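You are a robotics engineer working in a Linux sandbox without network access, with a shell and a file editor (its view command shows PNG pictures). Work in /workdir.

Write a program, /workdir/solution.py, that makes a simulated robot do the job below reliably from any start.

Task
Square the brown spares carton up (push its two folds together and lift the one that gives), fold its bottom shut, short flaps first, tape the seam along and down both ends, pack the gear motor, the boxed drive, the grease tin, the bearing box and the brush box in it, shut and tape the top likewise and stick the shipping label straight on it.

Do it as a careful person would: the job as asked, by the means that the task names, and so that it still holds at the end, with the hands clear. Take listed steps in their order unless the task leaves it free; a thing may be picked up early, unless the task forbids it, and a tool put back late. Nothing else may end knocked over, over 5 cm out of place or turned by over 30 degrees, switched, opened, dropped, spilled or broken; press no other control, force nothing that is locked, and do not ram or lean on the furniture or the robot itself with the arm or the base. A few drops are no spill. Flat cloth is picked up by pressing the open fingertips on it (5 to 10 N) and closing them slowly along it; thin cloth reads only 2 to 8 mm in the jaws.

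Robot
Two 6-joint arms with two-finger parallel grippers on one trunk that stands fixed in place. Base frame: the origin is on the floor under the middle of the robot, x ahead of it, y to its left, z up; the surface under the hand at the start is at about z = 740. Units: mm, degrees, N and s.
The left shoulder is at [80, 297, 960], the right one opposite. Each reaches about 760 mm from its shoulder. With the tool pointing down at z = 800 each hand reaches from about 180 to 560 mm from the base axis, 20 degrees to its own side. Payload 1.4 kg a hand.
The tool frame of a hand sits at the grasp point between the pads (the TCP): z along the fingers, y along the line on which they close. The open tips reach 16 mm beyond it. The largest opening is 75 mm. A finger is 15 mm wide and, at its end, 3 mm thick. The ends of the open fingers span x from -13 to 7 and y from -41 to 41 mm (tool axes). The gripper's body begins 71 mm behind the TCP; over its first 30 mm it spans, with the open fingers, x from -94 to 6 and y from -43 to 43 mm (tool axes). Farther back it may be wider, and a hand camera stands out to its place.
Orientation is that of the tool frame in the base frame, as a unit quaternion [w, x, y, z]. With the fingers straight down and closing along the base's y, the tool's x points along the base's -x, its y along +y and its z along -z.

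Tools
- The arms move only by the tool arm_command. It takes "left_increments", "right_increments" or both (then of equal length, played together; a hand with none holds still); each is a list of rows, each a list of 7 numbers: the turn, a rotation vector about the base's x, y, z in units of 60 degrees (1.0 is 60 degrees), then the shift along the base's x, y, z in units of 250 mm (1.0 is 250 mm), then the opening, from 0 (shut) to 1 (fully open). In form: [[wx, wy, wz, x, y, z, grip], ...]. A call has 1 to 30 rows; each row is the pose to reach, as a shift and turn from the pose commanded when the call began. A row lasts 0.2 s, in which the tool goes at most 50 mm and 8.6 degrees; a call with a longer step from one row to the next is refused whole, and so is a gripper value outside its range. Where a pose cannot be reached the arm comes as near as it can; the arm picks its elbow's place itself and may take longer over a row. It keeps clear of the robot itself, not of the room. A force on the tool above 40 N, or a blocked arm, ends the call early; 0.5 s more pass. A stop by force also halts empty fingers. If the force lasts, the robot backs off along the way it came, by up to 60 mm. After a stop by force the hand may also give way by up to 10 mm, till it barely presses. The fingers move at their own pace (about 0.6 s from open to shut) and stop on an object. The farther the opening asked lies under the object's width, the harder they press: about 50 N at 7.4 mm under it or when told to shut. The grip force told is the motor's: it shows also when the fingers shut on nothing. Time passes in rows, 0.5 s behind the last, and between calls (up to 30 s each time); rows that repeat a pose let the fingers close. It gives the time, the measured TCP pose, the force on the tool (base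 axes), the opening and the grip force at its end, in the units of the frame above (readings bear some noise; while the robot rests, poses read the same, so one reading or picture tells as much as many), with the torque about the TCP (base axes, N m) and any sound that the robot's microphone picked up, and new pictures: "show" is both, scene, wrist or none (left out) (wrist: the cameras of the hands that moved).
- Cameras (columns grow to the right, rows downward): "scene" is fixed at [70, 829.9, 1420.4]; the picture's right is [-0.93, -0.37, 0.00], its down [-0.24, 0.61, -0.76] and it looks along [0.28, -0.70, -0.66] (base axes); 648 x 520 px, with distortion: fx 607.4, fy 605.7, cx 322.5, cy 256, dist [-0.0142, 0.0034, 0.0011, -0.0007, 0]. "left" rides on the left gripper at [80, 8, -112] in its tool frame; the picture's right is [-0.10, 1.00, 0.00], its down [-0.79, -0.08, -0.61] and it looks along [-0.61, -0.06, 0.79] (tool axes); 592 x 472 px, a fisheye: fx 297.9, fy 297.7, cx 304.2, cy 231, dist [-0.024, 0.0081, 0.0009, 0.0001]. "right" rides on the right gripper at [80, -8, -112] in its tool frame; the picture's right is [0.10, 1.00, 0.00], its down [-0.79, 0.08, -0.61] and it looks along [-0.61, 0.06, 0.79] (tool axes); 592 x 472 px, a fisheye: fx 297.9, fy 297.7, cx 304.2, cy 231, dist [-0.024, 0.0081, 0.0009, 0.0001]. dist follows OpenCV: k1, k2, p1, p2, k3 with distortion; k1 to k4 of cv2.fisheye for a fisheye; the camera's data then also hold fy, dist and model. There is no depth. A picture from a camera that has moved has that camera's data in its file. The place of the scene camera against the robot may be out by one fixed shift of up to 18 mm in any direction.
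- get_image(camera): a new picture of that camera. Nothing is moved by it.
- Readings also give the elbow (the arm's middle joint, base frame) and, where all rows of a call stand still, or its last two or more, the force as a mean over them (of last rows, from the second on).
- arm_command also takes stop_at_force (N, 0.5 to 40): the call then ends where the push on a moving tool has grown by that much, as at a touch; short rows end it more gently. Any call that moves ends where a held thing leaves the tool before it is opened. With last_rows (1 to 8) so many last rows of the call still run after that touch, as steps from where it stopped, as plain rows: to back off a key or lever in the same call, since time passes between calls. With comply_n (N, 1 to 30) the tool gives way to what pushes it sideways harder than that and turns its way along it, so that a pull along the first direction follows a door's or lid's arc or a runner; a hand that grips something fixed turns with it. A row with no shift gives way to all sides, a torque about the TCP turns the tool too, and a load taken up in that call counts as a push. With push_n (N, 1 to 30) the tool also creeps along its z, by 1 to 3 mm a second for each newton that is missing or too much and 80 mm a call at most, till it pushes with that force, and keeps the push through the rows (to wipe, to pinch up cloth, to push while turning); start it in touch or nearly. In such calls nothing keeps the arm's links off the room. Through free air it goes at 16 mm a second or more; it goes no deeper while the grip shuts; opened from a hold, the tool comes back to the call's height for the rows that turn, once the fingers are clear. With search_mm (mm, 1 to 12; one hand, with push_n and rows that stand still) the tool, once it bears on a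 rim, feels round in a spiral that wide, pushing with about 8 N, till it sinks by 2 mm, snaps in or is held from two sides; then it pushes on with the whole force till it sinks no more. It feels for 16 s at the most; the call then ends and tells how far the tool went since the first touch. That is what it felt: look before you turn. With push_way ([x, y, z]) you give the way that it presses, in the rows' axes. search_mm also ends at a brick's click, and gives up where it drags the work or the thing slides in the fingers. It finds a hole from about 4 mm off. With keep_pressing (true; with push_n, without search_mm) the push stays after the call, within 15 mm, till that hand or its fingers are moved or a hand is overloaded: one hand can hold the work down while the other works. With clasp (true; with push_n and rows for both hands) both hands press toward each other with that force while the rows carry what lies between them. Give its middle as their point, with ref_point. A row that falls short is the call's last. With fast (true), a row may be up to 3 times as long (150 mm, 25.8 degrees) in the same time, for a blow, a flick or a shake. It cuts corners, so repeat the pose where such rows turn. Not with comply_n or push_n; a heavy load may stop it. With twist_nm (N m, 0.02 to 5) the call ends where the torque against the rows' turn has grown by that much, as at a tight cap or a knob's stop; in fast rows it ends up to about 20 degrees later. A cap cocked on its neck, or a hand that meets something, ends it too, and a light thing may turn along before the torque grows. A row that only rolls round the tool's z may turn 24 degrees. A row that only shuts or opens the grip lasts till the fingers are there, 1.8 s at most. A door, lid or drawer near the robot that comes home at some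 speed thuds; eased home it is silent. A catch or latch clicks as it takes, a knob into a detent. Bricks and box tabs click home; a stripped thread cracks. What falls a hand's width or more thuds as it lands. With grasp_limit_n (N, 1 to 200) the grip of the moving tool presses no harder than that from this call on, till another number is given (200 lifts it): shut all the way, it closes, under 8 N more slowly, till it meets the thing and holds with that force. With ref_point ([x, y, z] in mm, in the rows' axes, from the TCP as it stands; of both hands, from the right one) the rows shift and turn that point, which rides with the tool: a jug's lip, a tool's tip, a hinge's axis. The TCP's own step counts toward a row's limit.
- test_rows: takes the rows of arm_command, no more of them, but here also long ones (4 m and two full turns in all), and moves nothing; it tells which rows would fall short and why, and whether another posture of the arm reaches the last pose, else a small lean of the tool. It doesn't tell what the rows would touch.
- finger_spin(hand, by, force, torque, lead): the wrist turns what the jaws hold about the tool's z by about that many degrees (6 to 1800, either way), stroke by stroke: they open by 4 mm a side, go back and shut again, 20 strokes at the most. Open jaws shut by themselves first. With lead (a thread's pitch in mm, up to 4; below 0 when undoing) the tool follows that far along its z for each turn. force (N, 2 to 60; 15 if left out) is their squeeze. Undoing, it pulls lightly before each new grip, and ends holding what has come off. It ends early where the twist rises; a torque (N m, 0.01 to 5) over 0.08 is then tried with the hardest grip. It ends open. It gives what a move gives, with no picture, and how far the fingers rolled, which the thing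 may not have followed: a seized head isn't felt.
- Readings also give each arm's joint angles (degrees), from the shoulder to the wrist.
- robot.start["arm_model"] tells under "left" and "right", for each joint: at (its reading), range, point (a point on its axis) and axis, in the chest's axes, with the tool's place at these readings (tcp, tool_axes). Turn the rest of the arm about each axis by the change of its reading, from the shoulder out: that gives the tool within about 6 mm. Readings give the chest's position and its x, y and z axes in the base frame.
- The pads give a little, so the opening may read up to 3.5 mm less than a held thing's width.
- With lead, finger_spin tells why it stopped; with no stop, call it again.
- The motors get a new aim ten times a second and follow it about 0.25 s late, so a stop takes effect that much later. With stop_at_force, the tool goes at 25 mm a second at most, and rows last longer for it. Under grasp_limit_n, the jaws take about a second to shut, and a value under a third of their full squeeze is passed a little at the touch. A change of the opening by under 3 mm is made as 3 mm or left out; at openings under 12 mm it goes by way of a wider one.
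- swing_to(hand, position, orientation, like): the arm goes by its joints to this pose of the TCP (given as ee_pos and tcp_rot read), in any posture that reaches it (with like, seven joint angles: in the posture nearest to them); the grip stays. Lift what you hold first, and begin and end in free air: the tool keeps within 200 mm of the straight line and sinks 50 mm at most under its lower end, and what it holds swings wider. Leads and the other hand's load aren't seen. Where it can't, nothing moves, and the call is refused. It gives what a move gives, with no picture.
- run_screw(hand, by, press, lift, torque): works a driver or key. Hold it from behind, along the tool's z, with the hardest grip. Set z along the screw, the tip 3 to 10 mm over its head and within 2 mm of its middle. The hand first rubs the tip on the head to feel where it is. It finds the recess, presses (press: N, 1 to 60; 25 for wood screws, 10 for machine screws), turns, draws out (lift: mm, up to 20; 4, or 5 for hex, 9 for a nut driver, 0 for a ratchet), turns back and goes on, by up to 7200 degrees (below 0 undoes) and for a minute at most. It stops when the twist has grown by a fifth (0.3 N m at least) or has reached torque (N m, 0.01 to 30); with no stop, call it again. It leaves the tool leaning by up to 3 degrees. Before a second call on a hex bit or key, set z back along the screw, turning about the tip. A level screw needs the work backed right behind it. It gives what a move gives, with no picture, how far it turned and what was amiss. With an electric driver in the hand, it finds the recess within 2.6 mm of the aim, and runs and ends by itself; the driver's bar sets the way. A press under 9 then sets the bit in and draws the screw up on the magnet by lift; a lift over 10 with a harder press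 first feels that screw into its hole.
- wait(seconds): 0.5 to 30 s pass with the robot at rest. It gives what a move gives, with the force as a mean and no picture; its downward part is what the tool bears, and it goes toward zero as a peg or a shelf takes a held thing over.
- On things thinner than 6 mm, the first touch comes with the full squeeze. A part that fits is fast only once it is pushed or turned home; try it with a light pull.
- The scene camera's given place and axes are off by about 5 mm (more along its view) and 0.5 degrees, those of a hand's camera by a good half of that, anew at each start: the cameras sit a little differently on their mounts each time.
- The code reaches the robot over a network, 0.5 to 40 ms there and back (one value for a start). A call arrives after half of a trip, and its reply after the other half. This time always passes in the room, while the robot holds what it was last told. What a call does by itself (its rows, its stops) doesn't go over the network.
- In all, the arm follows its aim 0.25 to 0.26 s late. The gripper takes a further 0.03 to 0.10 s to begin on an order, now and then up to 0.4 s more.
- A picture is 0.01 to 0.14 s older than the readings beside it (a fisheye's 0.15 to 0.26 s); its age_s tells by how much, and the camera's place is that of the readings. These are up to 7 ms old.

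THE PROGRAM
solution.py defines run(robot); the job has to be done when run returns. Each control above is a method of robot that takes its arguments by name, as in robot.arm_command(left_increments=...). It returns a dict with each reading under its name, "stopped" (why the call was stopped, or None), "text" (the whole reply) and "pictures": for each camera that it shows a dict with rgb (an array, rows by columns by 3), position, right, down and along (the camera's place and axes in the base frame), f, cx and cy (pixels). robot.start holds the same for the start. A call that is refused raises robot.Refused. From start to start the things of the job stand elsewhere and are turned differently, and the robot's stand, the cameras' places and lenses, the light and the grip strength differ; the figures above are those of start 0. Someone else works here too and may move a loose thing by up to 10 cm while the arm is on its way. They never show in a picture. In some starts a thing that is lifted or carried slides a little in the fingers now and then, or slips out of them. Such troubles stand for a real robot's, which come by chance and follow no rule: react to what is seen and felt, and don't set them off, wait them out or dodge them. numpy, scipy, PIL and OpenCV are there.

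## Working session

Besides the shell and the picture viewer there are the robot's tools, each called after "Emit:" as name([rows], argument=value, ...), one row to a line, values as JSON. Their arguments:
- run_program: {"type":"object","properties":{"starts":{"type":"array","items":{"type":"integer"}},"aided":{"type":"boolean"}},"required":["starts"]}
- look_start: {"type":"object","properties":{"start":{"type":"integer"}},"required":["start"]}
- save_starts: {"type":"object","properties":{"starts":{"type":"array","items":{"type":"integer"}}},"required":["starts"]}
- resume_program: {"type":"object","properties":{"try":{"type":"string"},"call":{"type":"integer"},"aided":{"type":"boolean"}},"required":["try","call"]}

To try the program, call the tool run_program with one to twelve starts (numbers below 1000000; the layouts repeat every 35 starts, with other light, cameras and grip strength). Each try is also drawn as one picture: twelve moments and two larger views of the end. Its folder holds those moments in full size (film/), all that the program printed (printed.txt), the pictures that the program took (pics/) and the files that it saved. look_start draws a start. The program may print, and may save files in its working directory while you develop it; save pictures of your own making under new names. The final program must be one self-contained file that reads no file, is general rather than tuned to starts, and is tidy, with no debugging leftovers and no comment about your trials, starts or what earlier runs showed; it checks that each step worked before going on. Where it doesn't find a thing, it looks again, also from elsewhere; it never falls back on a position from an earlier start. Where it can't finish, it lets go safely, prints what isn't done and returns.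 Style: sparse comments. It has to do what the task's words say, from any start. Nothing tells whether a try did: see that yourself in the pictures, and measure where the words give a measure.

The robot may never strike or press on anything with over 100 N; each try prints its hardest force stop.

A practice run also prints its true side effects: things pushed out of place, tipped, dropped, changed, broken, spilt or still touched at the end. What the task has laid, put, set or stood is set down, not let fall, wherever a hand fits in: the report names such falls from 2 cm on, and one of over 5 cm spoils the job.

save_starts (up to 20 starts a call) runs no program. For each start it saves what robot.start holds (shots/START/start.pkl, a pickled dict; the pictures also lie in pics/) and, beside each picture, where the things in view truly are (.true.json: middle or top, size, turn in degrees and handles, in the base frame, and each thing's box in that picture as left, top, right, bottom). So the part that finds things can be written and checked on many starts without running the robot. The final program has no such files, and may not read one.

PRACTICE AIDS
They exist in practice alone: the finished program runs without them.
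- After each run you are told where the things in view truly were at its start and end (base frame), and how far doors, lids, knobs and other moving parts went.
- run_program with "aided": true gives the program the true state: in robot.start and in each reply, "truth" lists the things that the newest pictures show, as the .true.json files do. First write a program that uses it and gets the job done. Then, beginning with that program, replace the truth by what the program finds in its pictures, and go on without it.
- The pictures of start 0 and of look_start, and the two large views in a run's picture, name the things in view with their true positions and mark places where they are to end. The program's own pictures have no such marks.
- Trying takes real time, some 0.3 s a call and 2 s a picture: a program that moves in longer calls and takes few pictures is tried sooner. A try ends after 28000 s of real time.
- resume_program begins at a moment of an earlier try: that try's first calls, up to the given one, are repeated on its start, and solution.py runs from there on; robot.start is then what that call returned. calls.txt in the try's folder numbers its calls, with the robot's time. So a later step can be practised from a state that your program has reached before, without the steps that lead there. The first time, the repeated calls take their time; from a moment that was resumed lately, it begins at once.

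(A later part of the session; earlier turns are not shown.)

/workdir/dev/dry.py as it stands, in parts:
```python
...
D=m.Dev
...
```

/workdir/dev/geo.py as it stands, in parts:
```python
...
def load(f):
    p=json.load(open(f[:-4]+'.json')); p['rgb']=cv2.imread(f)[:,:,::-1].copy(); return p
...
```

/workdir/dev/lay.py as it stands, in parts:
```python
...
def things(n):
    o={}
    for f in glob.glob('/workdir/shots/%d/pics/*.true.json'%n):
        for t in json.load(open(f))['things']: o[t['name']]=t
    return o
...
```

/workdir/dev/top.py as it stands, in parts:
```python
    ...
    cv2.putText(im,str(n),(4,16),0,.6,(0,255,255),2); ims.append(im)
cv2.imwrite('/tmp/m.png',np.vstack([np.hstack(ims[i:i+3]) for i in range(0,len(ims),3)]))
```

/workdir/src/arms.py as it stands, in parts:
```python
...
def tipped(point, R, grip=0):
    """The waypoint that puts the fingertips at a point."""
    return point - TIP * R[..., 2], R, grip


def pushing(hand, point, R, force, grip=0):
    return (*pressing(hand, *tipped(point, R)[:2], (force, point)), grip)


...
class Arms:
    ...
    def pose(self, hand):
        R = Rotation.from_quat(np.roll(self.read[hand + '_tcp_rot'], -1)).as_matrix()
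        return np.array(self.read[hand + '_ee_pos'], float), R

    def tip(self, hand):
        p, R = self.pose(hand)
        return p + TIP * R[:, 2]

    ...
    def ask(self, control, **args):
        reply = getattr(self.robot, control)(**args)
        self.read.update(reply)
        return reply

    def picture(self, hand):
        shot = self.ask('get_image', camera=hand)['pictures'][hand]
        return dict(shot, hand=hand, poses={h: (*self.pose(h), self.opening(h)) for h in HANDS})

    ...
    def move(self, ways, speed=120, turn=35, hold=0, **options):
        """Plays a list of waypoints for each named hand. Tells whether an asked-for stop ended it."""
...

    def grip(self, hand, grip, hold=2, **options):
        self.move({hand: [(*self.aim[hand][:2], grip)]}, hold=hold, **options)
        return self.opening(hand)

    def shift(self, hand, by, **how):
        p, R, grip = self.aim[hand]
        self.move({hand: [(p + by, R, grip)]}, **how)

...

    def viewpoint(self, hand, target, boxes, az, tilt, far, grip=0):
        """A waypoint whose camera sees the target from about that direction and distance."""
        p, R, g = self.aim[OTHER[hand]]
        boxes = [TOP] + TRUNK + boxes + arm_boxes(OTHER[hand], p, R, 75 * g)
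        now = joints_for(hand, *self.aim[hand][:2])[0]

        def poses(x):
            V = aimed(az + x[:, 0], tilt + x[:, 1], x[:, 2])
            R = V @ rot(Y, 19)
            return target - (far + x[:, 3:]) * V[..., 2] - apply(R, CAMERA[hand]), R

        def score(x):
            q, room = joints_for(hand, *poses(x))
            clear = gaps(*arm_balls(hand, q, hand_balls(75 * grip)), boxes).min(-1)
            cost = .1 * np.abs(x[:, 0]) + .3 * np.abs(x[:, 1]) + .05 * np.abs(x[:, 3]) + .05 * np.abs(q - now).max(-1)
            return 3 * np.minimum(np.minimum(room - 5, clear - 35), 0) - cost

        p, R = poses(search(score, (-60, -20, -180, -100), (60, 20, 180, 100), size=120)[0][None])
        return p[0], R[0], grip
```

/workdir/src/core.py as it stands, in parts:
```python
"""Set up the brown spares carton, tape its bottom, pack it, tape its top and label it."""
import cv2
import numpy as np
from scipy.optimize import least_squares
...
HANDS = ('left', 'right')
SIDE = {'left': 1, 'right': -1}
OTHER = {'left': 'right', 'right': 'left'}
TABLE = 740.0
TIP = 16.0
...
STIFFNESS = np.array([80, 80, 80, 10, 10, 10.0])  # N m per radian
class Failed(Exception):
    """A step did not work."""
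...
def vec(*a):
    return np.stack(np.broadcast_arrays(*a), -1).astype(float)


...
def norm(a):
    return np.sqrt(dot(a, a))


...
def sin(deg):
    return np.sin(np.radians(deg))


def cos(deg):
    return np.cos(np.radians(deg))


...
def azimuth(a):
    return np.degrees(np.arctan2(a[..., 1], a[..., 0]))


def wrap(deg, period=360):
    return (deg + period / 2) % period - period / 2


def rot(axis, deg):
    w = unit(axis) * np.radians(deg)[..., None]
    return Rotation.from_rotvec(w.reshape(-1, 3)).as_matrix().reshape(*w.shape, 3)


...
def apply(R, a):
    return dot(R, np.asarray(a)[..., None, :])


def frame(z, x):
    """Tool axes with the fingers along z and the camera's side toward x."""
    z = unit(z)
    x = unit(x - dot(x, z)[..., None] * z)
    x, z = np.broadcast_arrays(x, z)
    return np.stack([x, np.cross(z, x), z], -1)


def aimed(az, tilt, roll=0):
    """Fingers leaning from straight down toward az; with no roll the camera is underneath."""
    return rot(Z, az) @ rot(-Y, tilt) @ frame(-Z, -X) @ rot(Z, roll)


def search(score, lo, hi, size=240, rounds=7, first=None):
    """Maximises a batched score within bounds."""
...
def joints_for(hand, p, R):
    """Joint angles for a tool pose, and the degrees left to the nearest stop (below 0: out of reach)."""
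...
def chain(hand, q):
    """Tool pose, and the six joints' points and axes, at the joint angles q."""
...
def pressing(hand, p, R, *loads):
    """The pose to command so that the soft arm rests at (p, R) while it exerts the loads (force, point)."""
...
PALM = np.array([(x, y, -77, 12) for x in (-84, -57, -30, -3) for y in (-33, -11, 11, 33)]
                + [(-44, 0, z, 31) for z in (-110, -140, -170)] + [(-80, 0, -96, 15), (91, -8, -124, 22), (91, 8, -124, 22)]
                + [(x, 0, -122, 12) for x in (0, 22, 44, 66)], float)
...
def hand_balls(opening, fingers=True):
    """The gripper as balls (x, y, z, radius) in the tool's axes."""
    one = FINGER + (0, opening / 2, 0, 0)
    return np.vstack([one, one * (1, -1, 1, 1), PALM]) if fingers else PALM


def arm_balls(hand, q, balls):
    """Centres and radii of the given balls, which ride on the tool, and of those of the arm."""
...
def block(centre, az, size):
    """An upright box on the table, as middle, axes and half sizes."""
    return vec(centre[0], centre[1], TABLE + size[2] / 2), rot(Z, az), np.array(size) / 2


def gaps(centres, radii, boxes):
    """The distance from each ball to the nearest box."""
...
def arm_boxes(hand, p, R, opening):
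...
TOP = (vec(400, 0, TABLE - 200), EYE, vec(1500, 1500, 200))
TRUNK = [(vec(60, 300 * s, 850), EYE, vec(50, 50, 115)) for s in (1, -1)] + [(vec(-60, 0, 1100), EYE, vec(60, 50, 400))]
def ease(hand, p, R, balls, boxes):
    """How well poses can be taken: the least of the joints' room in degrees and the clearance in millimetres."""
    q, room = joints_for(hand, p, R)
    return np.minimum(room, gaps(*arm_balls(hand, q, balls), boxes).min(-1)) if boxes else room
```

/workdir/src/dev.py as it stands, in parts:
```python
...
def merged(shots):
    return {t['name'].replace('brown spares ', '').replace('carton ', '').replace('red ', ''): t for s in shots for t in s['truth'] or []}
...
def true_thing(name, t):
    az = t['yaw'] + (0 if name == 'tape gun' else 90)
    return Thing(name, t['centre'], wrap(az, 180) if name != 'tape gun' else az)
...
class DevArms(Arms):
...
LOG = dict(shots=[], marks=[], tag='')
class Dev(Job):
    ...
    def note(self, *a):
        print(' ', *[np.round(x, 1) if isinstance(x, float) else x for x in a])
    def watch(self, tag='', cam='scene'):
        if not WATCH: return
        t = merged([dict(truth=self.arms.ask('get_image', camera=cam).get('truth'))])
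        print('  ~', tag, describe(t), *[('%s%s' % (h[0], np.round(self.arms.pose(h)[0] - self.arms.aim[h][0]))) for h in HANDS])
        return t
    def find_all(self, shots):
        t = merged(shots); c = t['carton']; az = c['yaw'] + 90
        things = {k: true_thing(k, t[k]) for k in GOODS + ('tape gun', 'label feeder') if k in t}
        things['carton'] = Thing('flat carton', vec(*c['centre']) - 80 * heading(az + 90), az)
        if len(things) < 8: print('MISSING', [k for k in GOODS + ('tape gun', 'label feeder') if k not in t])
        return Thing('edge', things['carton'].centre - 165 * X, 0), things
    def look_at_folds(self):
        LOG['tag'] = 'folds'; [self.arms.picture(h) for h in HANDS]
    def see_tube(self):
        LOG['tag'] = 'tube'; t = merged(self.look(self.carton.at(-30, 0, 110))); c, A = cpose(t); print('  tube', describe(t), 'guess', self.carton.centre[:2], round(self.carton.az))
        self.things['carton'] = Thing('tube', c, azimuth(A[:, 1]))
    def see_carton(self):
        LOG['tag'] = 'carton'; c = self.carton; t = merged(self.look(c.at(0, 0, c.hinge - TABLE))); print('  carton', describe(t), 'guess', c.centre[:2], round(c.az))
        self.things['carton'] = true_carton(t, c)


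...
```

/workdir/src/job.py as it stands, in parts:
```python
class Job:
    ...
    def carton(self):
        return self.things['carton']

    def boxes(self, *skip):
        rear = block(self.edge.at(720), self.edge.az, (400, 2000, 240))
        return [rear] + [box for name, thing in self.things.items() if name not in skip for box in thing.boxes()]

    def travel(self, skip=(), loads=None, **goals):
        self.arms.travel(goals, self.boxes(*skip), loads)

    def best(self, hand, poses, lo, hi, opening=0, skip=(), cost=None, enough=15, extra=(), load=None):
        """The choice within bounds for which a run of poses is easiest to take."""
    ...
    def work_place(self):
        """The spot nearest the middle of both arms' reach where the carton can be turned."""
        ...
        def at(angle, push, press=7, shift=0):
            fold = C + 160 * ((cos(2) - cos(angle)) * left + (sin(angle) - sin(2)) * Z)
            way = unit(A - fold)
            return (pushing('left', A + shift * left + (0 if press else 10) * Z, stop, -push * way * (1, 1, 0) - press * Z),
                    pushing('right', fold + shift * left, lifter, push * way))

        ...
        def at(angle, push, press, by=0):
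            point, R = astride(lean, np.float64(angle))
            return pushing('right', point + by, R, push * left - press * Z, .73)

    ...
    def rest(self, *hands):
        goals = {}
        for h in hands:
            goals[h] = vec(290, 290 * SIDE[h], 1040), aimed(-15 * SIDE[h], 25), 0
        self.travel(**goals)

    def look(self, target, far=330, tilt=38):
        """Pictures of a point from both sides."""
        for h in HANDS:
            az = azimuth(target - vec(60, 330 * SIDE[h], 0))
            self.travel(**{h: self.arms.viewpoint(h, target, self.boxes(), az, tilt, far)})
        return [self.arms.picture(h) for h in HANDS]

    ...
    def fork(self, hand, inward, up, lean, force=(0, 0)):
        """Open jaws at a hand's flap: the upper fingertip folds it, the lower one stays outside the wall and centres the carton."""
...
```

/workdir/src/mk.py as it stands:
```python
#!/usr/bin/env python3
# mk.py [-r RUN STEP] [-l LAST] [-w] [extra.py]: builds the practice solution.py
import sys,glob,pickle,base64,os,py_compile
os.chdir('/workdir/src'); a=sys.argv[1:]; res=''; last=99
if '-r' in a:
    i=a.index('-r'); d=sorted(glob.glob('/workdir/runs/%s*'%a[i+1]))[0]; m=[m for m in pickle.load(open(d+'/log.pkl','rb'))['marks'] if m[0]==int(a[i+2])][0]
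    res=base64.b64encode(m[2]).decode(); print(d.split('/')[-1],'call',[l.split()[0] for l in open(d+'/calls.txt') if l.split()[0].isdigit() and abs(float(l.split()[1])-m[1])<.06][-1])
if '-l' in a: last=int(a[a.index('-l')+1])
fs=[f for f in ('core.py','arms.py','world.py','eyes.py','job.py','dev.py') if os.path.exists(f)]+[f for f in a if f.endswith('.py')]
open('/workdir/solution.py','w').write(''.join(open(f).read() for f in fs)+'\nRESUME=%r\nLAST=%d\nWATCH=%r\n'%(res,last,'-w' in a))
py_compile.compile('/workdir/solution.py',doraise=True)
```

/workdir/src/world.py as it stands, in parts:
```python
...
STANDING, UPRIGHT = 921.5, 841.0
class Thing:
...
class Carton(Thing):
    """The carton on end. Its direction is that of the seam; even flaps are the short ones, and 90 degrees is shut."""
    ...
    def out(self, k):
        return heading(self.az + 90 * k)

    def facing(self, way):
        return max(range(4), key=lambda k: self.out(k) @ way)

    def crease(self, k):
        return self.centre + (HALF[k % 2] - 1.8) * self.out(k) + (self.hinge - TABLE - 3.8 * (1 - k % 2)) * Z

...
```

```bash
cd /workdir/src; python3 - <<'E'
s=open('arms.py').read()
s=s.replace('''    def grip(self''','''    def lag(self, hand, most):
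        """By how much the joints trail their command, as far as a force of `most` explains it."""
        q = joints_for(hand, *self.pose(hand))[0]
        lag = joints_for(hand, *self.aim[hand][:2])[0] - q
        points, axes = chain(hand, q)[2:]
        give = np.cross(axes, self.tip(hand) - points) / 1000 / STIFFNESS[:, None]
        force = np.linalg.lstsq(give, np.radians(lag), rcond=None)[0]
        return lag * min(1, most / max(norm(force), 1e-6))

    def track(self, goals, within=4, tries=3, most=16, speed=60):
        """Takes hands to waypoints against a load, leading each by what it lags. Tells how far off they stay."""
        for _ in range(tries):
            self.move({h: [(*chain(h, joints_for(h, p, R)[0] + self.lag(h, most))[:2], grip)] for h, (p, R, grip) in goals.items()}, speed=speed)
            off = max(norm(self.tip(h) - p - TIP * R[:, 2]) for h, (p, R, _) in goals.items())
            if off < within:
                break
        return off

    def grip(self''')
s=s.replace('''    def viewpoint(self, hand, target, boxes, az, tilt, far, grip=0):''','''    def viewpoint(self, hand, target, boxes, az, tilt, far, other=None, grip=0):''')
s=s.replace('''        p, R, g = self.aim[OTHER[hand]]
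        boxes = [TOP]''','''        p, R, g = other or self.aim[OTHER[hand]]
        boxes = [TOP]''')
open('arms.py','w').write(s)
s=open('job.py').read()
a=s.index("    def look(self"); 
s=s[:a]+'''    def look(self, target, far=340, tilt=38):
        """Pictures of a point from both sides."""
        goals = {}
        for h in HANDS:
            az = azimuth(target - vec(100, 400 * SIDE[h], 0))
            goals[h] = self.arms.viewpoint(h, target, self.boxes(), az, tilt, far, goals.get(OTHER[h]))
        self.travel(**goals)
        return [self.arms.picture(h) for h in HANDS]

    def turn_carton(self, az):
        """Carries the carton by an upright long flap to the work place, with its seam toward az."""
        arms, c, place = self.arms, self.carton, self.work_place()
        share = np.linspace(0, 1, 7)
        skew, along = (g.reshape(-1, 1) for g in np.meshgrid(np.arange(-10, 56, 5.0), np.arange(-45, 46, 15.0)))
        boxes, options = TRUNK + self.boxes('carton'), []
        for hand, k, back, by in product(HANDS, (1, 3), (0, 180), wrap(az - c.az, 180) + vec(-180, 0, 180)):
            if abs(by) < 125:
                p = c.centre + share[:, None] * (place - c.centre) + apply(rot(Z, by * share), c.crease(k) - c.centre + 60 * Z + along[..., None] * c.out(0))
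                R = aimed(c.az + back + by * share, skew)
                room = np.minimum(ease(hand, p + 12 * Z, R, hand_balls(50), boxes).min(-1), ease(hand, p[:, 0], R[:, 0], PALM, c.boxes()))
                room = np.minimum(room, joints_for(hand, p[:, ::6] + 50 * Z, R[:, ::6])[1].min(-1) + 5)
                score = np.minimum(room, 15) - .08 * np.abs(along[:, 0]) - .02 * abs(by) - .03 * np.abs(skew[:, 0])
                i = score.argmax()
                options.append((score[i], hand, p[i], R[i], c.az + by))
        score, hand, p, R, az = max(options, key=lambda option: option[0])
        self.note('turn', score, hand, az)
        self.rest(OTHER[hand])
        self.travel(**{hand: (p[0] + 50 * Z, R[0], .65)})
        arms.move({hand: [(p[0], R[0], .65)]}, speed=70)
        if not 1.2 < arms.grip(hand, 0, hold=3) < 6:
            raise Failed('the flap is not between the fingers')
        arms.move({hand: [(a + 14 * Z, b, 0) for a, b in zip(p, R)]}, speed=80, turn=30)
        arms.move({hand: [(p[-1], R[-1], 0)]}, speed=30)
        self.things['carton'] = Carton(place, wrap(az - 45, 180) + 45, c.hinge, c.flaps)
        arms.grip(hand, .5)
        arms.shift(hand, 50 * Z)
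        self.see_carton()

    # Folding

    def forks(self, inward, up, lean):
        """Open jaws at the flaps to the left and right: the upper fingertips fold, the lower ones centre the carton between them."""
        c, goals = self.carton, {}
        for hand, s in SIDE.items():
            k = c.facing(s * Y)
            way = -c.out(k)
            R = aimed(azimuth(way), lean, -90 * s)
            upper = c.crease(k) + inward * way + up * Z + 25 * (1 - k % 2) * R[:, 0]
            goals[hand] = upper - TIP * R[:, 2] - 38 * (cos(lean) * way + sin(lean) * Z), R, 1
        return goals

    def fold_pair(self, stages, seconds):
        arms = self.arms
        self.travel(**self.forks(-35, 50, 45))
        arms.move({h: [w] for h, w in self.forks(0, 48, 45).items()}, speed=70)
        for stage in ((28, 47, 45), (48, 42, 45), (54, 20, 42)) + stages[:-1]:
            arms.track(self.forks(*stage), tries=1)
        self.note('folded', arms.track(self.forks(*stages[-1]), within=2.5, tries=4))
        self.watch('over')
        arms.ask('wait', seconds=seconds)
        back = [self.forks(*stage) for stage in stages[-2::-1] + ((52, 15, 38), (40, 50, 42), (5, 85, 42), (-40, 100, 42))]
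        arms.move({h: [b[h] for b in back] for h in HANDS}, speed=90)

    def fold_short(self):
        self.fold_pair(((54, 0, 35), (48, -24, 27), (35, -43, 19)), 5)
        self.carton.flaps[::2] = 88
        self.see_carton()

    def fold_long(self):
        self.fold_pair(((55, 5, 36), (55, -8, 33)), 8)
        self.carton.flaps[1::2] = 50
        self.see_carton()

    def hold_shut(self):
        """The left hand's two fingers press the long flaps down at the near end of the seam."""
        arms, c = self.arms, self.carton
        R, top = aimed(c.az, 29), c.at(-80, 0, c.hinge - TABLE + 2)
        self.travel(left=tipped(top + 75 * Z, R, 1))
        for height in (45, 22, 5):
            arms.track({'left': tipped(top + height * Z, R, 1)}, tries=1)
        self.note('held', arms.track({'left': tipped(top, R, 1)}, within=2.5, most=20), arms.read['left_contact_force'])
        self.watch('held')

    def steps(self):
        return [('look round', self.survey), ('square the carton', self.square), ('stand the carton up', self.stand_up),
                ('fold the short bottom flaps', self.fold_short), ('turn the carton', lambda: self.turn_carton(-15)),
                ('fold the long bottom flaps', self.fold_long), ('hold the bottom shut', self.hold_shut)]
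'''
open('job.py','w').write(s)
s=open('core.py').read()
s=s.replace('import cv2\n','from itertools import product\n\nimport cv2\n')
open('core.py','w').write(s)
E
./mk.py -w -r 059 3; cd ../dev; python3 dry.py 5 2 | grep -v '^\['
```

```text
059_start5 call 38
== start 5
  opened 13.6 383.7 59.5
  stand {'left': (array([40.3,  0. ]), np.float64(15.038097040147054)), 'right': (array([40.2,  0.1]), np.float64(14.999751536263112))}
  folded 0.0
  turn 12.4 left 165.0
  folded 0.0
  held 0.0 [0.0, 0.2, -0.5]
  !! REACH ('fold the long bottom flaps', 'left') 0 [ 457.  152. 1000.] [  6.  44.  47.  88.  49. -12.]
  sim 128 s, cpu 4 s
== start 2
MISSING ['label feeder']
  opened 22.4 366.3 71.3
  stand {'left': (array([55.,  0.]), np.float64(11.634407442204804)), 'right': (array([55.,  0.]), np.float64(9.639083773508217))}
  folded 0.0
  turn 12.4 left 165.0
  folded 0.0
  held 0.0 [-0.2, -1.5, -0.6]
  !! REACH ('folds', 'right') 0 [447.  81. 856.] [ 44.  69.  24.  76. 102.  63.]
  !! REACH ('fold the long bottom flaps', 'left') 0 [514. 135. 938.] [  7.  64.  24.  88.  48. -10.]
  sim 140 s, cpu 4 s
```

```bash
cd /workdir/src; python3 - <<'E'
s=open('job.py').read()
a=s.index("    def forks(self"); b=s.index("    def fold_short")
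s=s[:a]+'''    def fork(self, hand, x, inward, up, lean):
        """Open jaws at a hand's flap: the upper fingertip folds it, the lower one centres the carton from outside the wall."""
        c, s = self.carton, SIDE[hand]
        k = c.facing(s * Y)
        S = aimed(azimuth(-c.out(k)), lean, -90 * s)
        R = S @ rot(-Y, x[:, 1:])
        upper = c.crease(k) - inward[:, None] * c.out(k) + up[:, None] * Z + x[:, :1, None] * S[..., 0]
        return upper - TIP * R[..., 2] - 38 * R[..., 1] * np.sign(R[..., 2:, 1]), R

    def fold_pair(self, deep, seconds):
        """Folds the flaps to the left and right together, holds them at the last of the given stages, and lets go."""
        arms, c = self.arms, self.carton
        there = [(-30, 50, 45), (0, 48, 45), (28, 47, 45), (48, 42, 45), (54, 20, 42)] + deep
        stages = np.array(there + deep[-2::-1] + [(52, 15, 38), (40, 50, 42), (5, 80, 42), (-35, 85, 45)], float)
        boxes = TRUNK + self.boxes('carton') + [box for k in range(4) if k % 2 != c.facing(Y) % 2 for box in c.boxes()[2 * k:2 * k + 2]]

        def score(x):
            room = [ease(h, *self.fork(h, x[:, (0, 1 + i)], *stages.T), hand_balls(75), boxes).min(-1) for i, h in enumerate(HANDS)]
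            return np.minimum(np.minimum(*room), 14) - np.abs(x - (15, 0, 0)) @ (.08, .08, .08)

        x, room = search(score, (0, -10, -10), (50, 30, 30), size=60, rounds=5)
        self.note('fork', x, room)
        ways = {h: [(p, R, 1) for p, R in zip(*(a[0] for a in self.fork(h, x[None, (0, 1 + i)], *stages.T)))] for i, h in enumerate(HANDS)}
        last = len(there) - 1
        self.travel(**{h: way[0] for h, way in ways.items()})
        arms.move({h: way[1:2] for h, way in ways.items()}, speed=70)
        for k in range(2, last):
            arms.track({h: way[k] for h, way in ways.items()}, tries=1)
        self.note('folded', arms.track({h: way[last] for h, way in ways.items()}, within=2.5, tries=4))
        self.watch('over')
        arms.ask('wait', seconds=seconds)
        arms.move({h: way[last + 1:] for h, way in ways.items()}, speed=90)

'''+s[b:]
s=s.replace("self.fold_pair(((54, 0, 35), (48, -24, 27), (35, -43, 19)), 5)","self.fold_pair([(54, 0, 35), (48, -24, 27), (35, -43, 19)], 5)").replace("self.fold_pair(((55, 5, 36), (55, -8, 33)), 8)","self.fold_pair([(55, 5, 36), (55, -8, 33)], 8)")
open('job.py','w').write(s)
E
./mk.py -w -r 059 3; cd ../dev; python3 dry.py 5 2 | grep -v '^\['
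```

```text
059_start5 call 38
== start 5
  opened 13.6 383.7 59.5
  stand {'left': (array([40.3,  0. ]), np.float64(15.038097040147054)), 'right': (array([40.2,  0.1]), np.float64(14.999751536263112))}
  fork [30.1  0.  -0. ] 12.8
  folded 0.0
  turn 12.4 left 165.0
  fork [13.8  8.1  0.4] 13.2
  folded 0.0
  held 0.0 [0.0, 0.2, -0.5]
  sim 130 s, cpu 6 s
== start 2
MISSING ['label feeder']
  opened 22.4 366.3 71.3
  stand {'left': (array([55.,  0.]), np.float64(11.634407442204804)), 'right': (array([55.,  0.]), np.float64(9.639083773508217))}
  fork [16.8  7.5  7.4] 12.7
  folded 0.0
  turn 12.4 left 165.0
  fork [12.2 14.7  0.3] 12.6
  folded 0.0
  held 0.0 [-0.2, -1.5, -0.6]
  !! REACH ('folds', 'right') 0 [447.  81. 856.] [ 44.  69.  24.  76. 102.  63.]
  sim 140 s, cpu 6 s
```

Emit:
resume_program(try="059_start5", call=38, aided=true)

```text
start 5: the program ran to its end; ended at 151 s after 52 calls; force stops 0; side effects: so carton back bottom is still touched; so carton front bottom is still touched; picture: runs/060_start5/film.png
truly, at the start (base frame, mm): brown spares carton middle [385.0, 80.0, 742.0], turned -90.0 degrees; gear motor middle [311.0, -405.0, 760.0], turned -94.0 degrees; brown spares carton inside top [340.0, 80.0, 823.0], turned -90.0 degrees; boxed drive middle [587.0, 87.0, 756.0], turned -173.0 degrees; grease tin middle [374.0, -472.0, 760.0], turned 178.0 degrees; bearing box middle [252.0, 440.0, 754.0], turned -60.0 degrees; brush box middle [502.0, 400.0, 751.0], turned -91.0 degrees; shipping label middle [505.0, 295.0, 815.0], turned -90.0 degrees; label feeder middle [531.0, 295.0, 777.0], turned -90.0 degrees; brown spares carton left wall middle [385.0, 115.0, 748.0], turned to 2.0 degrees (shut 90.0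, open 0.0); red tape gun middle [409.0, -296.0, 769.0], turned 10.0 degrees; brown spares carton left bottom flap middle [298.0, 115.0, 748.0], turned to 0.0 degrees (shut 90.0, open 0.0); brown spares carton left top flap middle [472.0, 115.0, 748.0], turned to 0.0 degrees (shut 90.0, open 0.0); brown spares carton front bottom flap middle [294.0, 80.0, 742.0], turned to 0.0 degrees (shut 90.0, open 0.0); brown spares carton front top flap middle [476.0, 80.0, 742.0], turned to 0.0 degrees (shut 90.0, open 0.0); brown spares carton right bottom flap middle [298.0, -115.0, 745.0], turned to -0.0 degrees (shut 90.0, open 0.0)
truly, at the end (base frame, mm): brown spares carton middle [363.0, -81.0, 871.0], turned -17.0 degrees; gear motor middle [311.0, -405.0, 760.0], turned -94.0 degrees; brown spares carton inside top [386.0, -2.0, 916.0], turned -17.0 degrees; boxed drive middle [587.0, 87.0, 756.0], turned -173.0 degrees; grease tin middle [374.0, -472.0, 760.0], turned 178.0 degrees; bearing box middle [252.0, 440.0, 754.0], turned -60.0 degrees; brush box middle [502.0, 400.0, 751.0], turned -91.0 degrees; shipping label middle [505.0, 295.0, 815.0], turned -90.0 degrees; brown spares carton left bottom flap middle [315.0, 19.0, 918.0], turned to 89.7 degrees (shut 90.0, open 0.0); brown spares carton left wall middle [276.0, 31.0, 871.0], turned to 89.0 degrees (shut 90.0, open 0.0); brown spares carton front bottom flap middle [375.0, -42.0, 923.0], turned to 88.9 degrees (shut 90.0, open 0.0); brown spares carton back bottom flap middle [401.0, 36.0, 922.0], turned to 90.0 degrees (shut 90.0, open 0.0); brown spares carton back wall middle [412.0, 75.0, 871.0], turned to 91.0 degrees (shut 90.0, open 0.0); brown spares carton left top flap middle [276.0, 31.0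, 784.0], turned to -0.0 degrees (shut 90.0, open 0.0); brown spares carton right bottom flap middle [461.0, -24.0, 918.0], turned to 89.7 degrees (shut 90.0, open 0.0); brown spares carton front top flap middle [363.0, -79.0, 780.0], turned to 1.6 degrees (shut 90.0, open 0.0)
truly, parts that move: brown spares carton left wall turns from 90 (shut) to 0 (open) degrees: 2 at the start, 2 to 135 on the way, 89 at the end; brown spares carton left bottom flap turns from 90 (shut) to 0 (open) degrees: 0 at the start, 0 to 145.4 on the way, 89.7 at the end; brown spares carton left top flap turns from 90 (shut) to 0 (open) degrees: 0 at the start, 0 to 0 on the way, -0 at the end; brown spares carton front bottom flap turns from 90 (shut) to 0 (open) degrees: 0 at the start, -2.3 to 90.3 on the way, 88.9 at the end; brown spares carton front top flap turns from 90 (shut) to 0 (open) degrees: 0 at the start, 0 to 2.6 on the way, 1.6 at the end; brown spares carton right bottom flap turns from 90 (shut) to 0 (open) degrees: -0 at the start, -0 to 144.3 on the way, 89.7 at the end; brown spares carton back bottom flap turns from 90 (shut) to 0 (open) degrees: 0 at the start, -1.7 to 90.3 on the way, 90 at the end; brown spares carton right wall turns from 90 (shut) to 0 (open) degrees: 2 at the start, 2 to 135 on the way, 89 at the end
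[3] fold the short bottom flaps t=69
  fork [30.9  0.2  0.2] 12.7
  folded 2.6
  ~ over c[381.   3. 871.] az91 lean0 w[87.4] lb=144 rb=144 l[  1. -13.   1.] r[ 2. 16.  2.]
  carton c[381.   3. 871.] az90 lean0 w[87.6] lb=90 rb=91 guess [383.9   3. ] 88
[4] turn the carton t=95
  turn 12.5 left 165.0
  carton c[386.  -1. 871.] az-17 lean0 w[87.6] lb=86 rb=86 guess [385.  -0.] -15
[5] fold the long bottom flaps t=116
  fork [12.7  9.7  0.2] 13.0
  folded 10.0
  ~ over c[388.  -2. 871.] az-17 lean0 w[89.0] bb=90 fb=90 lb=90 rb=90 l[ 23. -26.  50.] r[18. 31. 44.]
  carton c[387.  -2. 871.] az-17 lean0 w[89.0] bb=53 fb=53 lb=88 rb=88 guess [386.2  -1.4] -17
[6] hold the bottom shut t=143
  held 7.1 [-1.3, -0.7, 10.5]
  ~ held c[388.  -3. 871.] az-17 lean0 w[89.0] bb=90 fb=88 lb=89 rb=89 l[ 18. -23.  35.] r[0. 0. 1.]
```

```bash
cd /workdir/dev; cat > sh.py <<'E'
#!/usr/bin/env python3
# sh.py COLS SCALE RUN[:i:j] ... : hand pictures from the logs
import sys,glob,pickle,cv2,numpy as np
ims=[]
for a in sys.argv[3:]:
    r,*ij=a.split(':')
    for d in sorted(glob.glob('/workdir/runs/%s*'%r if '_' not in r else '/workdir/runs/'+r)):
        L=list(enumerate(pickle.load(open(d+'/log.pkl','rb'))['shots']))
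        if len(ij)==1: L=[l for l in L if l[1]['tag']==ij[0]]
        elif ij: L=L[slice(*[int(x) if x else None for x in ij])]
        for k,s in L:
            im=cv2.resize(cv2.imdecode(s['rgb'],1)[::-1,::-1,::-1],None,fx=float(sys.argv[2]),fy=float(sys.argv[2]),interpolation=cv2.INTER_AREA if float(sys.argv[2])<1 else cv2.INTER_CUBIC)
            cv2.putText(im,'%s %d %s %s'%(d.split('/')[-1].replace('start',''),k,s['hand'][0],s['tag']),(4,14),0,.45,(0,255,255),1); ims.append(im)
c=int(sys.argv[1])
while len(ims)%c: ims.append(ims[0]*0)
cv2.imwrite('/tmp/m.png',np.vstack([np.hstack(ims[i:i+c]) for i in range(0,len(ims),c)]))
E
chmod +x sh.py; ./sh.py 4 .66 059:4:10 060
```

```text
(no output)
```

View /tmp/m.png

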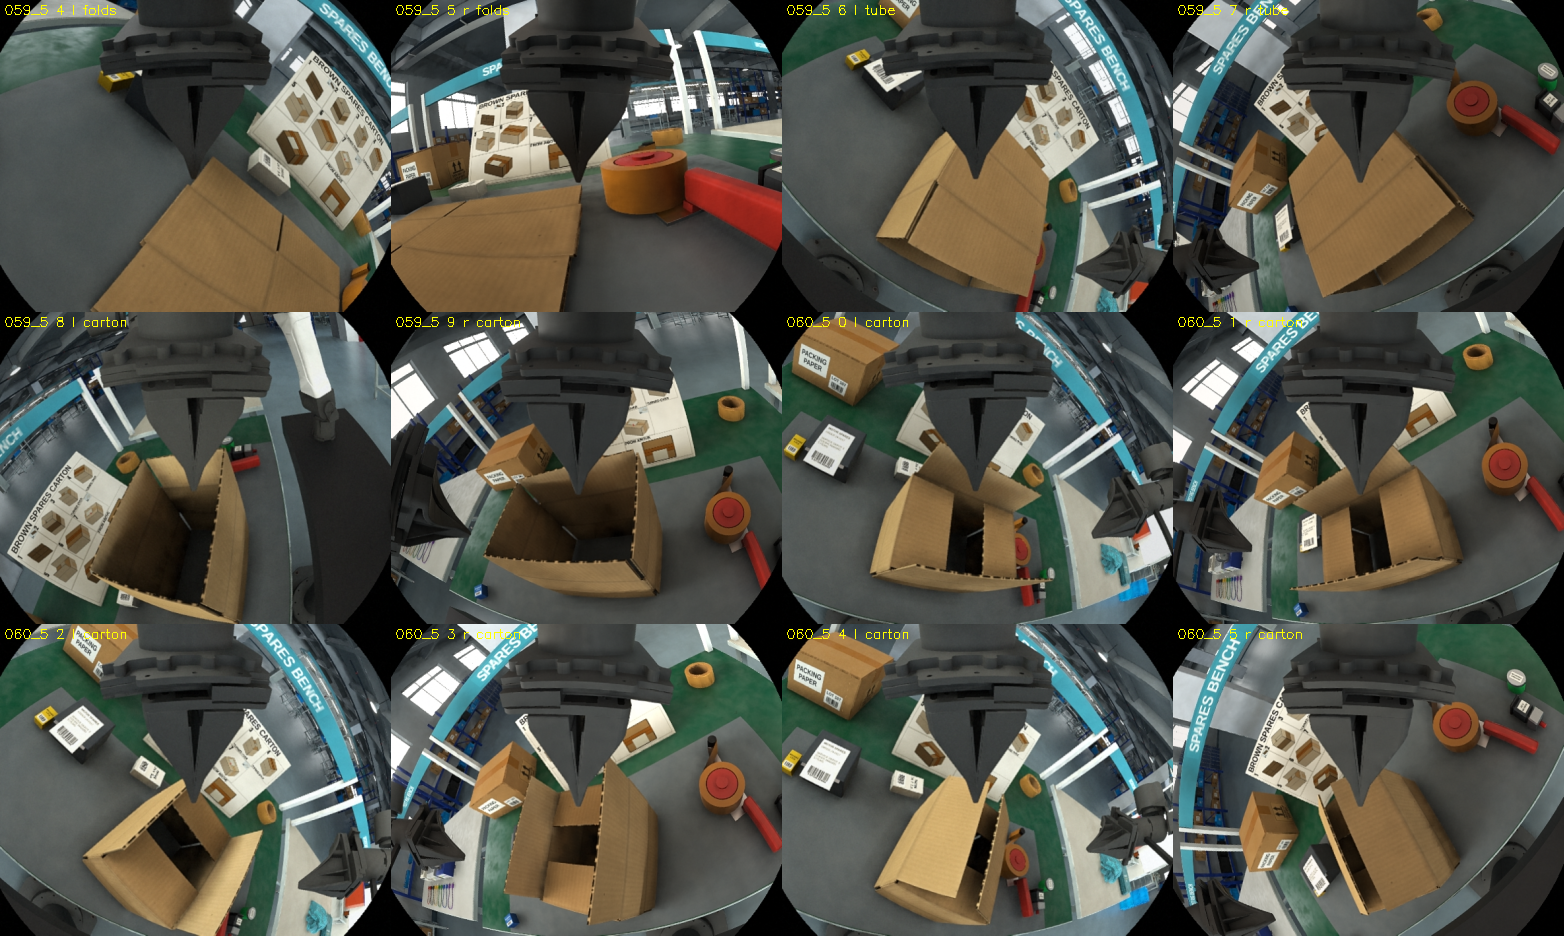

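```bash
cd /workdir/dev; cat > s11.py <<'E'
exec(''.join(open('/workdir/src/'+f).read() for f in ('core.py','arms.py','world.py')))
np.set_printoptions(precision=0,suppress=True,linewidth=200)
GRIP=vec(-55,-17,20); ROLLER=vec(141,-50,29); G2=aimed(180,0)
S=np.array([(143,15,20),(143,-45,11),(131,0,14),(131,28,18),(100,12.5,18),(50,12.5,10),(20,12.5,10),(-40,12.5,35),(-90,12.5,50),(-130,10,52),(-126,-48,52),(-126,-48,18),(-165,-48,30),(-175,0,40)],float)
def tape(c):
    G=rot(Z,c.az)@rot(-Y,S[:,2])@np.column_stack([-Z,X,-Y])
    r=c.at(S[:,0],0,c.hinge+3.5-TABLE+S[:,1])
    return r+apply(G,GRIP-ROLLER), G@G2
for H in (STANDING,UPRIGHT):
  print('hinge',H)
  for x in (385,415,445,475):
    o=[]
    for y in (0,50):
      for az in (-20,-10,0,10):
        c=Carton((x,y),az,H,(90,)*4); p,R=tape(c)
        hold=tipped(c.at(-80,0,H-TABLE+2),aimed(az,29),1)
        e=ease('right',p,R,hand_balls(22),TRUNK+[TOP]); e2=ease('right',p[:7],R[:7],hand_balls(22),arm_boxes('left',*hold[:2],75))
        o.append('%3d@%-2d %3d' % (e.min(),e.argmin(),e2.min()))
      o.append('|')
    print(x,'  '.join(o))
def flip(hand,c,x):
    s=SIDE[hand]; st=np.array([(-50,0,0,35),(-50,0,0,0),(-50,105,0,0),(-50,105,.33,0),(-50,105,.66,0),(-50,105,1,0),(30,25,1,0),(45,-200,1,0),(45,-200,1,35)],float)
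    z=np.where(st[:,1]<-100,185-x[:,4:5],x[:,4:5]+st[:,1])
    R=rot(Z,c.az)@frame(vec(sin(x[:,1:2]),-s*cos(x[:,0:1]),-sin(x[:,0:1])),apply(rot(Y,x[:,2:3]+st[:,2]*(x[:,3:4]-x[:,2:3])),X))
    return tipped(c.at(st[:,0],s*(83.5+st[:,3]),z),R)[:2]
print('flip: tilt toe roll0 roll1 height -> room, lowest')
for cx in (385,415,445,475):
  for cy,az in ((0,-10),(0,-5),(0,0),(50,0),(50,-5)):
    c=Carton((cx,cy),az,STANDING)
    def parts(x):
        room=[];low=[]
        for h in HANDS:
            q,r=joints_for(h,*flip(h,c,x[:,(0,1+(h=='right'),3,4,5)])); C,rad=arm_balls(h,q,hand_balls(0)); room.append(r.min(-1)); low.append((C[...,2]-rad).min((-1,-2)))
        return np.array(room),np.array(low)
    def score(x):
        room,low=parts(x); return np.minimum(room.min(0),5)*3+.2*np.minimum(low.min(0),805)-3*np.maximum(150-(x[:,4]-x[:,3]),0)-.5*np.maximum(np.hypot(x[:,:1],x[:,1:3]).max(1)-7,0)**2
    x,s=search(score,(0,-9,-9,0,150,92),(11,9,9,60,215,112),size=120)
    print(cx,cy,az,x,*[a.ravel() for a in parts(x[None])])
E
python3 s11.py
```

```text
hinge 921.5
385  13@13  27   11@13  24    4@10  15    1@10   7  |    5@13  28   11@13  27   11@10  20    5@10  12  |
415  22@10  28   12@10  23    5@10  14    3@10   6  |   26@13  28   21@10  27   12@10  19    7@10  11  |
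445  23@10  28   13@10  22    7@10  13    5@1    5  |   29@3   27   23@10  24   14@10  15    0@1    0  |
475  25@10  27   15@10  20   10@10  11  -12@1  -12  |   25@3   25   17@1   17    3@1    3  -24@1  -24  |
hinge 841.0
385   1@10  27   -5@10  24  -15@10  15  -27@10   7  |    5@13  28    1@10  27   -5@10  20  -12@10  12  |
415   1@10  28   -4@10  23  -13@10  14  -27@10   6  |    8@10  28    1@10  27   -4@10  19   -8@10  11  |
445   2@10  28   -3@10  22   -8@10  13  -20@10   5  |    8@10  27    2@10  27   -3@10  18   -5@10   9  |
475   3@10  28   -2@10  21   -6@10  12   -7@10   4  |    9@10  27    3@10  22   -1@10  13   -9@1   -9  |
flip: tilt toe roll0 roll1 height -> room, lowest
385 0 -10 [  9.   9.   3.  60. 210. 108.] [-9. -2.] [750. 750.]
385 0 -5 [  7.   6.  -1.  54. 208. 100.] [5. 6.] [757. 757.]
385 0 0 [  6.   3.   3.  35. 185. 106.] [5. 5.] [778. 778.]
385 50 0 [  3.   6.  -7.   6. 176. 110.] [-6. -6.] [767. 776.]
385 50 -5 [  5.   5.  -6.   1. 215. 105.] [-22. -14.] [726. 741.]
415 0 -10 [ 10.   9.   1.  60. 210. 107.] [-6. 12.] [754. 753.]
415 0 -5 [  7.   7.   1.  45. 197. 101.] [5. 6.] [766. 766.]
415 0 0 [  6.   4.   5.  27. 180. 108.] [5. 6.] [782. 782.]
415 50 0 [  8.   9.   5.  60. 211. 108.] [ 1. 12.] [748. 748.]
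415 50 -5 [  7.   3.  -4.   0. 215. 108.] [-22.   1.] [734. 742.]
445 0 -10 [  2.   8.  -8.   8. 209.  92.] [-11. -11.] [755. 755.]
445 0 -5 [  6.   7.   1.  45. 195. 102.] [5. 6.] [766. 766.]
445 0 0 [  5.   5.   5.  20. 171.  99.] [5. 5.] [791. 791.]
445 50 0 [  6.   9.  -1.  59. 209. 111.] [4. 6.] [743. 743.]
445 50 -5 [  2.   9.   4.  25. 180. 104.] [-17. -17.] [750. 780.]
475 0 -10 [  2.   9.  -5.   0. 186. 105.] [-10. -10.] [765. 770.]
475 0 -5 [  7.   7.  -0.  46. 197. 102.] [5. 6.] [766. 766.]
475 0 0 [  5.   6.   6.  20. 170.  98.] [5. 5.] [791. 791.]
475 50 0 [  7.   9.   4.  55. 206. 100.] [5. 9.] [756. 756.]
475 50 -5 [  3.   9.  -3.  20. 171. 108.] [-20.  -0.] [766. 777.]
```

```bash
cd /workdir/src; cat >> world.py <<'E'


# The tape gun: where it is held, its roller and its centre of mass, and its shape as balls.
HANDLE, ROLLER, GUN_MASS = vec(-55, -17, 20), vec(141, -50, 29), vec(20, -10, 29)
GUN_WEIGHT = 3.8
GUN_BALLS = np.array([(x, -17, 29, 17) for x in range(-138, -30, 26)] + [(27 + 28 * cos(a), 9 + 28 * sin(a), 29, 29) for a in range(0, 360, 45)]
                     + [(x, y, z, 14) for x, y in ((95, -18), (95, -45), (118, -22), (141, -50), (141, -14)) for z in (14, 44)], float)
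WORKING_GRIP = aimed(180, 0)
E
python3 - <<'E'
s=open('job.py').read()
a=s.index("    def steps(self)")
s=s[:a]+'''    # Taping

    def holding(self, roller, G, force=0 * Z, weight=GUN_WEIGHT, grip=0):
        """The right hand's waypoint for a place of the gun's roller and a direction of its axes."""
        loads = (force, roller), (weight * Z, roller + G @ (GUN_MASS - ROLLER))
        return (*pressing('right', roller + G @ (HANDLE - ROLLER), G @ self.gun_grip, *loads), grip)

    def gun_load(self):
        return {'right': np.column_stack([(GUN_BALLS[:, :3] - HANDLE) @ self.gun_grip, GUN_BALLS[:, 3]])}

    def carrying_grip(self):
        gun = self.things['tape gun']
        lean = self.best('right', lambda x: (gun.at(*HANDLE) + vec(0, 90)[:, None] * Z + 0 * x[..., None], aimed(gun.az + vec(0, 0), x)),
                         [20], [45], 52, ['tape gun'], lambda x: .1 * x[:, 0], 12)[0][0]
        return aimed(0, lean)

    def take_gun(self, grip):
        arms, self.gun_grip = self.arms, grip

        def at(lift, weight, opening):
            gun = self.things['tape gun']
            return self.holding(gun.at(*ROLLER) + lift * Z, rot(Z, gun.az), weight=weight, grip=opening)

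        self.travel(right=at(90, 0, .7))
        self.see_gun()
        arms.move({'right': [at(60, 0, .7), at(0, 0, .7)]}, speed=80)
        arms.track({'right': at(0, 0, .7)}, within=2, tries=1, most=3)
        if not 17 < arms.grip('right', 0, hold=3) < 27:
            raise Failed('the gun is not between the fingers')
        arms.move({'right': [at(5, GUN_WEIGHT, 0), at(80, GUN_WEIGHT, 0)]}, speed=80)
        return self.things.pop('tape gun')

    def put_gun(self, place):
        def at(lift, weight=GUN_WEIGHT, opening=0):
            return self.holding(place.at(*ROLLER) + lift * Z, rot(Z, place.az), weight=weight, grip=opening)

        self.travel(right=at(80), loads=self.gun_load())
        self.arms.move({'right': [at(12)]}, speed=90)
        self.arms.move({'right': [at(0), at(0, 0)]}, speed=35)
        self.arms.grip('right', .7)
        self.arms.move({'right': [at(90, 0, .7)]})
        self.things['tape gun'] = place

    def parking_place(self, grip):
        """Where the gun can be laid down with the given grip and taken again with the working one."""
        work, boxes = self.work_place(), self.boxes('tape gun', 'carton')

        def score(x):
            G = rot(Z, x[:, 2:])
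            centre = vec(x[:, :1], x[:, 1:2], TABLE)
            balls = centre + apply(G, GUN_BALLS[:, :3])
            handle = centre + apply(G, HANDLE) + vec(0, 90)[:, None] * Z
            reach = [ease('right', handle, G @ vec(1, 1)[:, None, None].repeat(3, 1).repeat(3, 2).__mul__(g), hand_balls(52), TRUNK + boxes).min(-1) for g in (grip, WORKING_GRIP)]
            clear = gaps(balls, GUN_BALLS[:, 3], boxes).min(-1)
            apart = (norm((balls - work)[..., :2]) - GUN_BALLS[:, 3]).min(-1) - 165
            inside = self.on_table(balls[:, 5:]).min(-1) - 20
            rooms = np.stack([2.5 * reach[0], 2.5 * reach[1], clear, apart, inside])
            return np.minimum(rooms.min(0), 30) + .1 * np.minimum(rooms, 70).sum(0)

        x, room = search(score, (200, -750, -150), (700, -100, 130), size=480)
        self.note('park', x, room)
        return Thing('tape gun', x, x[2])

    def on_table(self, points):
        local = (points - self.edge.centre) @ rot(Z, self.edge.az)
        return np.minimum(local[..., 0], local[..., 1])

    def turn_gun(self):
        """Lays the gun down turned, because the hand can take the working grip only from there."""
        self.first_grip = self.carrying_grip()
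        place = self.parking_place(self.first_grip)
        self.gun_home = self.take_gun(self.first_grip)
        self.put_gun(place)

    def tape(self):
        """Tapes up the far end, along the seam and down the near end, where tipping the gun cuts the tape."""
        arms, c = self.arms, self.carton
        u, top = c.out(0), c.hinge + 3.5 - TABLE

        def at(along, up, tilt, push=0, press=0):
            G = rot(Z, c.az) @ rot(-Y, np.float64(tilt)) @ np.column_stack([-Z, X, -Y])
            return self.holding(c.at(along, 0, top + up), G, push * u - press * Z)

        def go(*stages, speed=45, **how):
            arms.move({'right': [at(*stage) for stage in stages]}, speed=speed, **how)

        place = self.take_gun(WORKING_GRIP)
        self.travel(right=at(110, 45, 22), loads=self.gun_load())
        go((146, 15, 20), (146, -20, 15), (146, -45, 11), speed=80)
        self.aim_gun()
        go((131, -45, 11, -4), speed=30, hold=3)
        go((131, 0, 14, -4), (131, 28, 18, -4), (105, 25, 18), (100, 12.5, 18, 0, 6), (50, 12.5, 10, 0, 6), (20, 12.5, 10, 0, 6))
        self.watch('half', 'left')
        (held, R), lean, pin = arms.pose('left'), aimed(c.az - 45, 45), c.at(20, 50, top)
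        arms.move({'left': [(held + 25 * Z, R, 1)]}, speed=60)
        arms.move({'left': [(held + 35 * Z + 150 * c.out(1), R, 0), tipped(c.at(40, 150, top + 40), lean)]})
        go((-40, 12.5, 35, 0, 6), (-90, 12.5, 50, 0, 6))
        arms.move({'left': [tipped(pin + 20 * Z, lean), tipped(pin, lean), pushing('left', pin, lean, -13 * Z)]}, speed=70)
        self.watch('pinned', 'left')
        go((-112, 15, 52, 0, 4), (-130, 10, 52, 0, 2), (-130, -5, 52, 2), (-126, -20, 52, 4), (-126, -48, 52, 4), speed=30)
        go((-126, -48, 18, 4), turn=12, hold=2)
        go((-165, -48, 30), (-175, 0, 40), (-160, 40, 40), speed=60)
        arms.move({'left': [tipped(pin + 20 * Z, lean), tipped(pin + 80 * Z + 100 * c.out(1), lean)]})
        c.flaps[:] = 90
        self.put_gun(place)
        self.see_carton()

    def steps(self):
        return [('look round', self.survey), ('square the carton', self.square), ('stand the carton up', self.stand_up),
                ('fold the short bottom flaps', self.fold_short), ('turn the carton', lambda: self.turn_carton(-20)),
                ('turn the gun', self.turn_gun),
                ('fold the long bottom flaps', self.fold_long), ('hold the bottom shut', self.hold_shut), ('tape the bottom', self.tape)]
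'''
s=s.replace("G @ vec(1, 1)[:, None, None].repeat(3, 1).repeat(3, 2).__mul__(g)","(G @ g).repeat(2, 1)")
s=s.replace("self.fold_pair([(55, 5, 36), (55, -8, 33)], 8)","self.fold_pair([(55, 10, 38), (55, 2, 35)], 8)").replace("(35, -43, 19)], 5)","(34, -44, 19)], 5)")
s=s.replace("""        self.note('held', arms.track({'left': tipped(top, R, 1)}, within=2.5, most=20), arms.read['left_contact_force'])
""","""        self.note('held', arms.track({'left': tipped(top + 2 * Z, R, 1)}, tries=2), arms.read['left_contact_force'])
        arms.move({'left': [pushing('left', arms.tip('left'), R, -14 * Z, 1)]}, speed=40)
        c.flaps[:] = 90
""")
s=s.replace("""        rear = block(self.edge.at(720), self.edge.az, (400, 2000, 240))""","""        rear = block(self.edge.at(720, 700), self.edge.az, (400, 2000, 240))""")
open('job.py','w').write(s)
s=open('dev.py').read()
s=s.replace("things['carton'].centre - 165 * X, 0)","vec(c['centre'][0] - 170, c['centre'][1] - 800, 0), 0)")
s=s.replace("    def see_tube(self):","""    def see_gun(self):
        LOG['tag'] = 'gun'; t = merged([self.arms.picture('right')]); old = self.things['tape gun']; new = self.things['tape gun'] = true_thing('tape gun', t['tape gun'])
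        print('  gun', new.centre[:2], new.az, 'guess', old.centre[:2], round(old.az))
    def aim_gun(self):
        LOG['tag'] = 'aim'; [self.arms.picture(h) for h in HANDS]
    def see_tube(self):""")
s=s.replace("        t = merged([dict(truth=self.arms.ask('get_image', camera=cam).get('truth'))])","        t = merged([dict(truth=self.arms.ask('get_image', camera=cam).get('truth')) if cam == 'scene' else self.arms.picture(cam)])")
open('dev.py','w').write(s)
E
cat > /workdir/dev/drypatch.py <<'E'
D.see_gun=lambda j:None
_grip=m.DevArms.grip
def grip(a,hand,g,**k):
    import inspect
    v=_grip(a,hand,g,**k); f=inspect.stack()[1].function
    return 22 if f=='take_gun' else v
m.DevArms.grip=grip
E
./mk.py -w; cd ../dev; python3 dry.py 5 2 0 7 9 22 26 33| grep -v '^\[\|fold\|held\|opened\|stand'
```

```text
== start 5
  fork [30.1  0.  -0. ] 12.8
  turn 12.7 left 160.0
  park [ 520.4 -367.3  -85.2] 64.6
  fork [15.  12.4  0.3] 13.0
  sim 216 s, cpu 8 s
== start 2
MISSING ['label feeder']
  fork [15.9  8.1  7.8] 12.7
  turn 12.7 left 160.0
  park [ 459.9 -492.9   48.8] 63.7
  fork [14.8 22.4  0.4] 12.2
  sim 230 s, cpu 7 s
== start 0
  fork [30.1  0.  -0. ] 12.8
  turn 12.7 left 160.0
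  park [ 351.  -574.5   32.4] 65.0
  fork [15.  12.4  0.3] 13.0
  sim 222 s, cpu 8 s
== start 7
  fork [30.1  0.  -0. ] 12.8
  turn 12.7 left 160.0
  park [ 439.4 -432.8   57.5] 65.0
  fork [15.  12.4  0.3] 13.0
  sim 219 s, cpu 8 s
== start 9
MISSING ['label feeder']
  fork [18.2  6.6  6.7] 12.7
  turn 12.4 left 160.0
  park [ 446.9 -547.4   39.7] 60.3
  fork [14.8 21.  -0.1] 12.3
  sim 228 s, cpu 7 s
== start 22
MISSING ['label feeder']
  fork [15.2  9.4  8.6] 12.5
  turn 12.7 left 160.0
  park [ 452.2 -496.9   48.1] 62.1
  fork [14.5 24.6 -0.3] 12.0
  sim 232 s, cpu 7 s
== start 26
MISSING ['label feeder']
  fork [15.2  9.4  8.6] 12.5
  turn 12.7 left 160.0
  park [ 443.9 -505.6   47.1] 61.5
  fork [14.5 24.6 -0.3] 12.0
  sim 231 s, cpu 7 s
== start 33
MISSING ['label feeder']
  fork [25.9  2.5  2.5] 12.7
  turn 12.4 left 160.0
  park [ 416.3 -366.9   63.5] 60.9
  fork [15.1 17.6  0. ] 12.6
  sim 219 s, cpu 7 s
```

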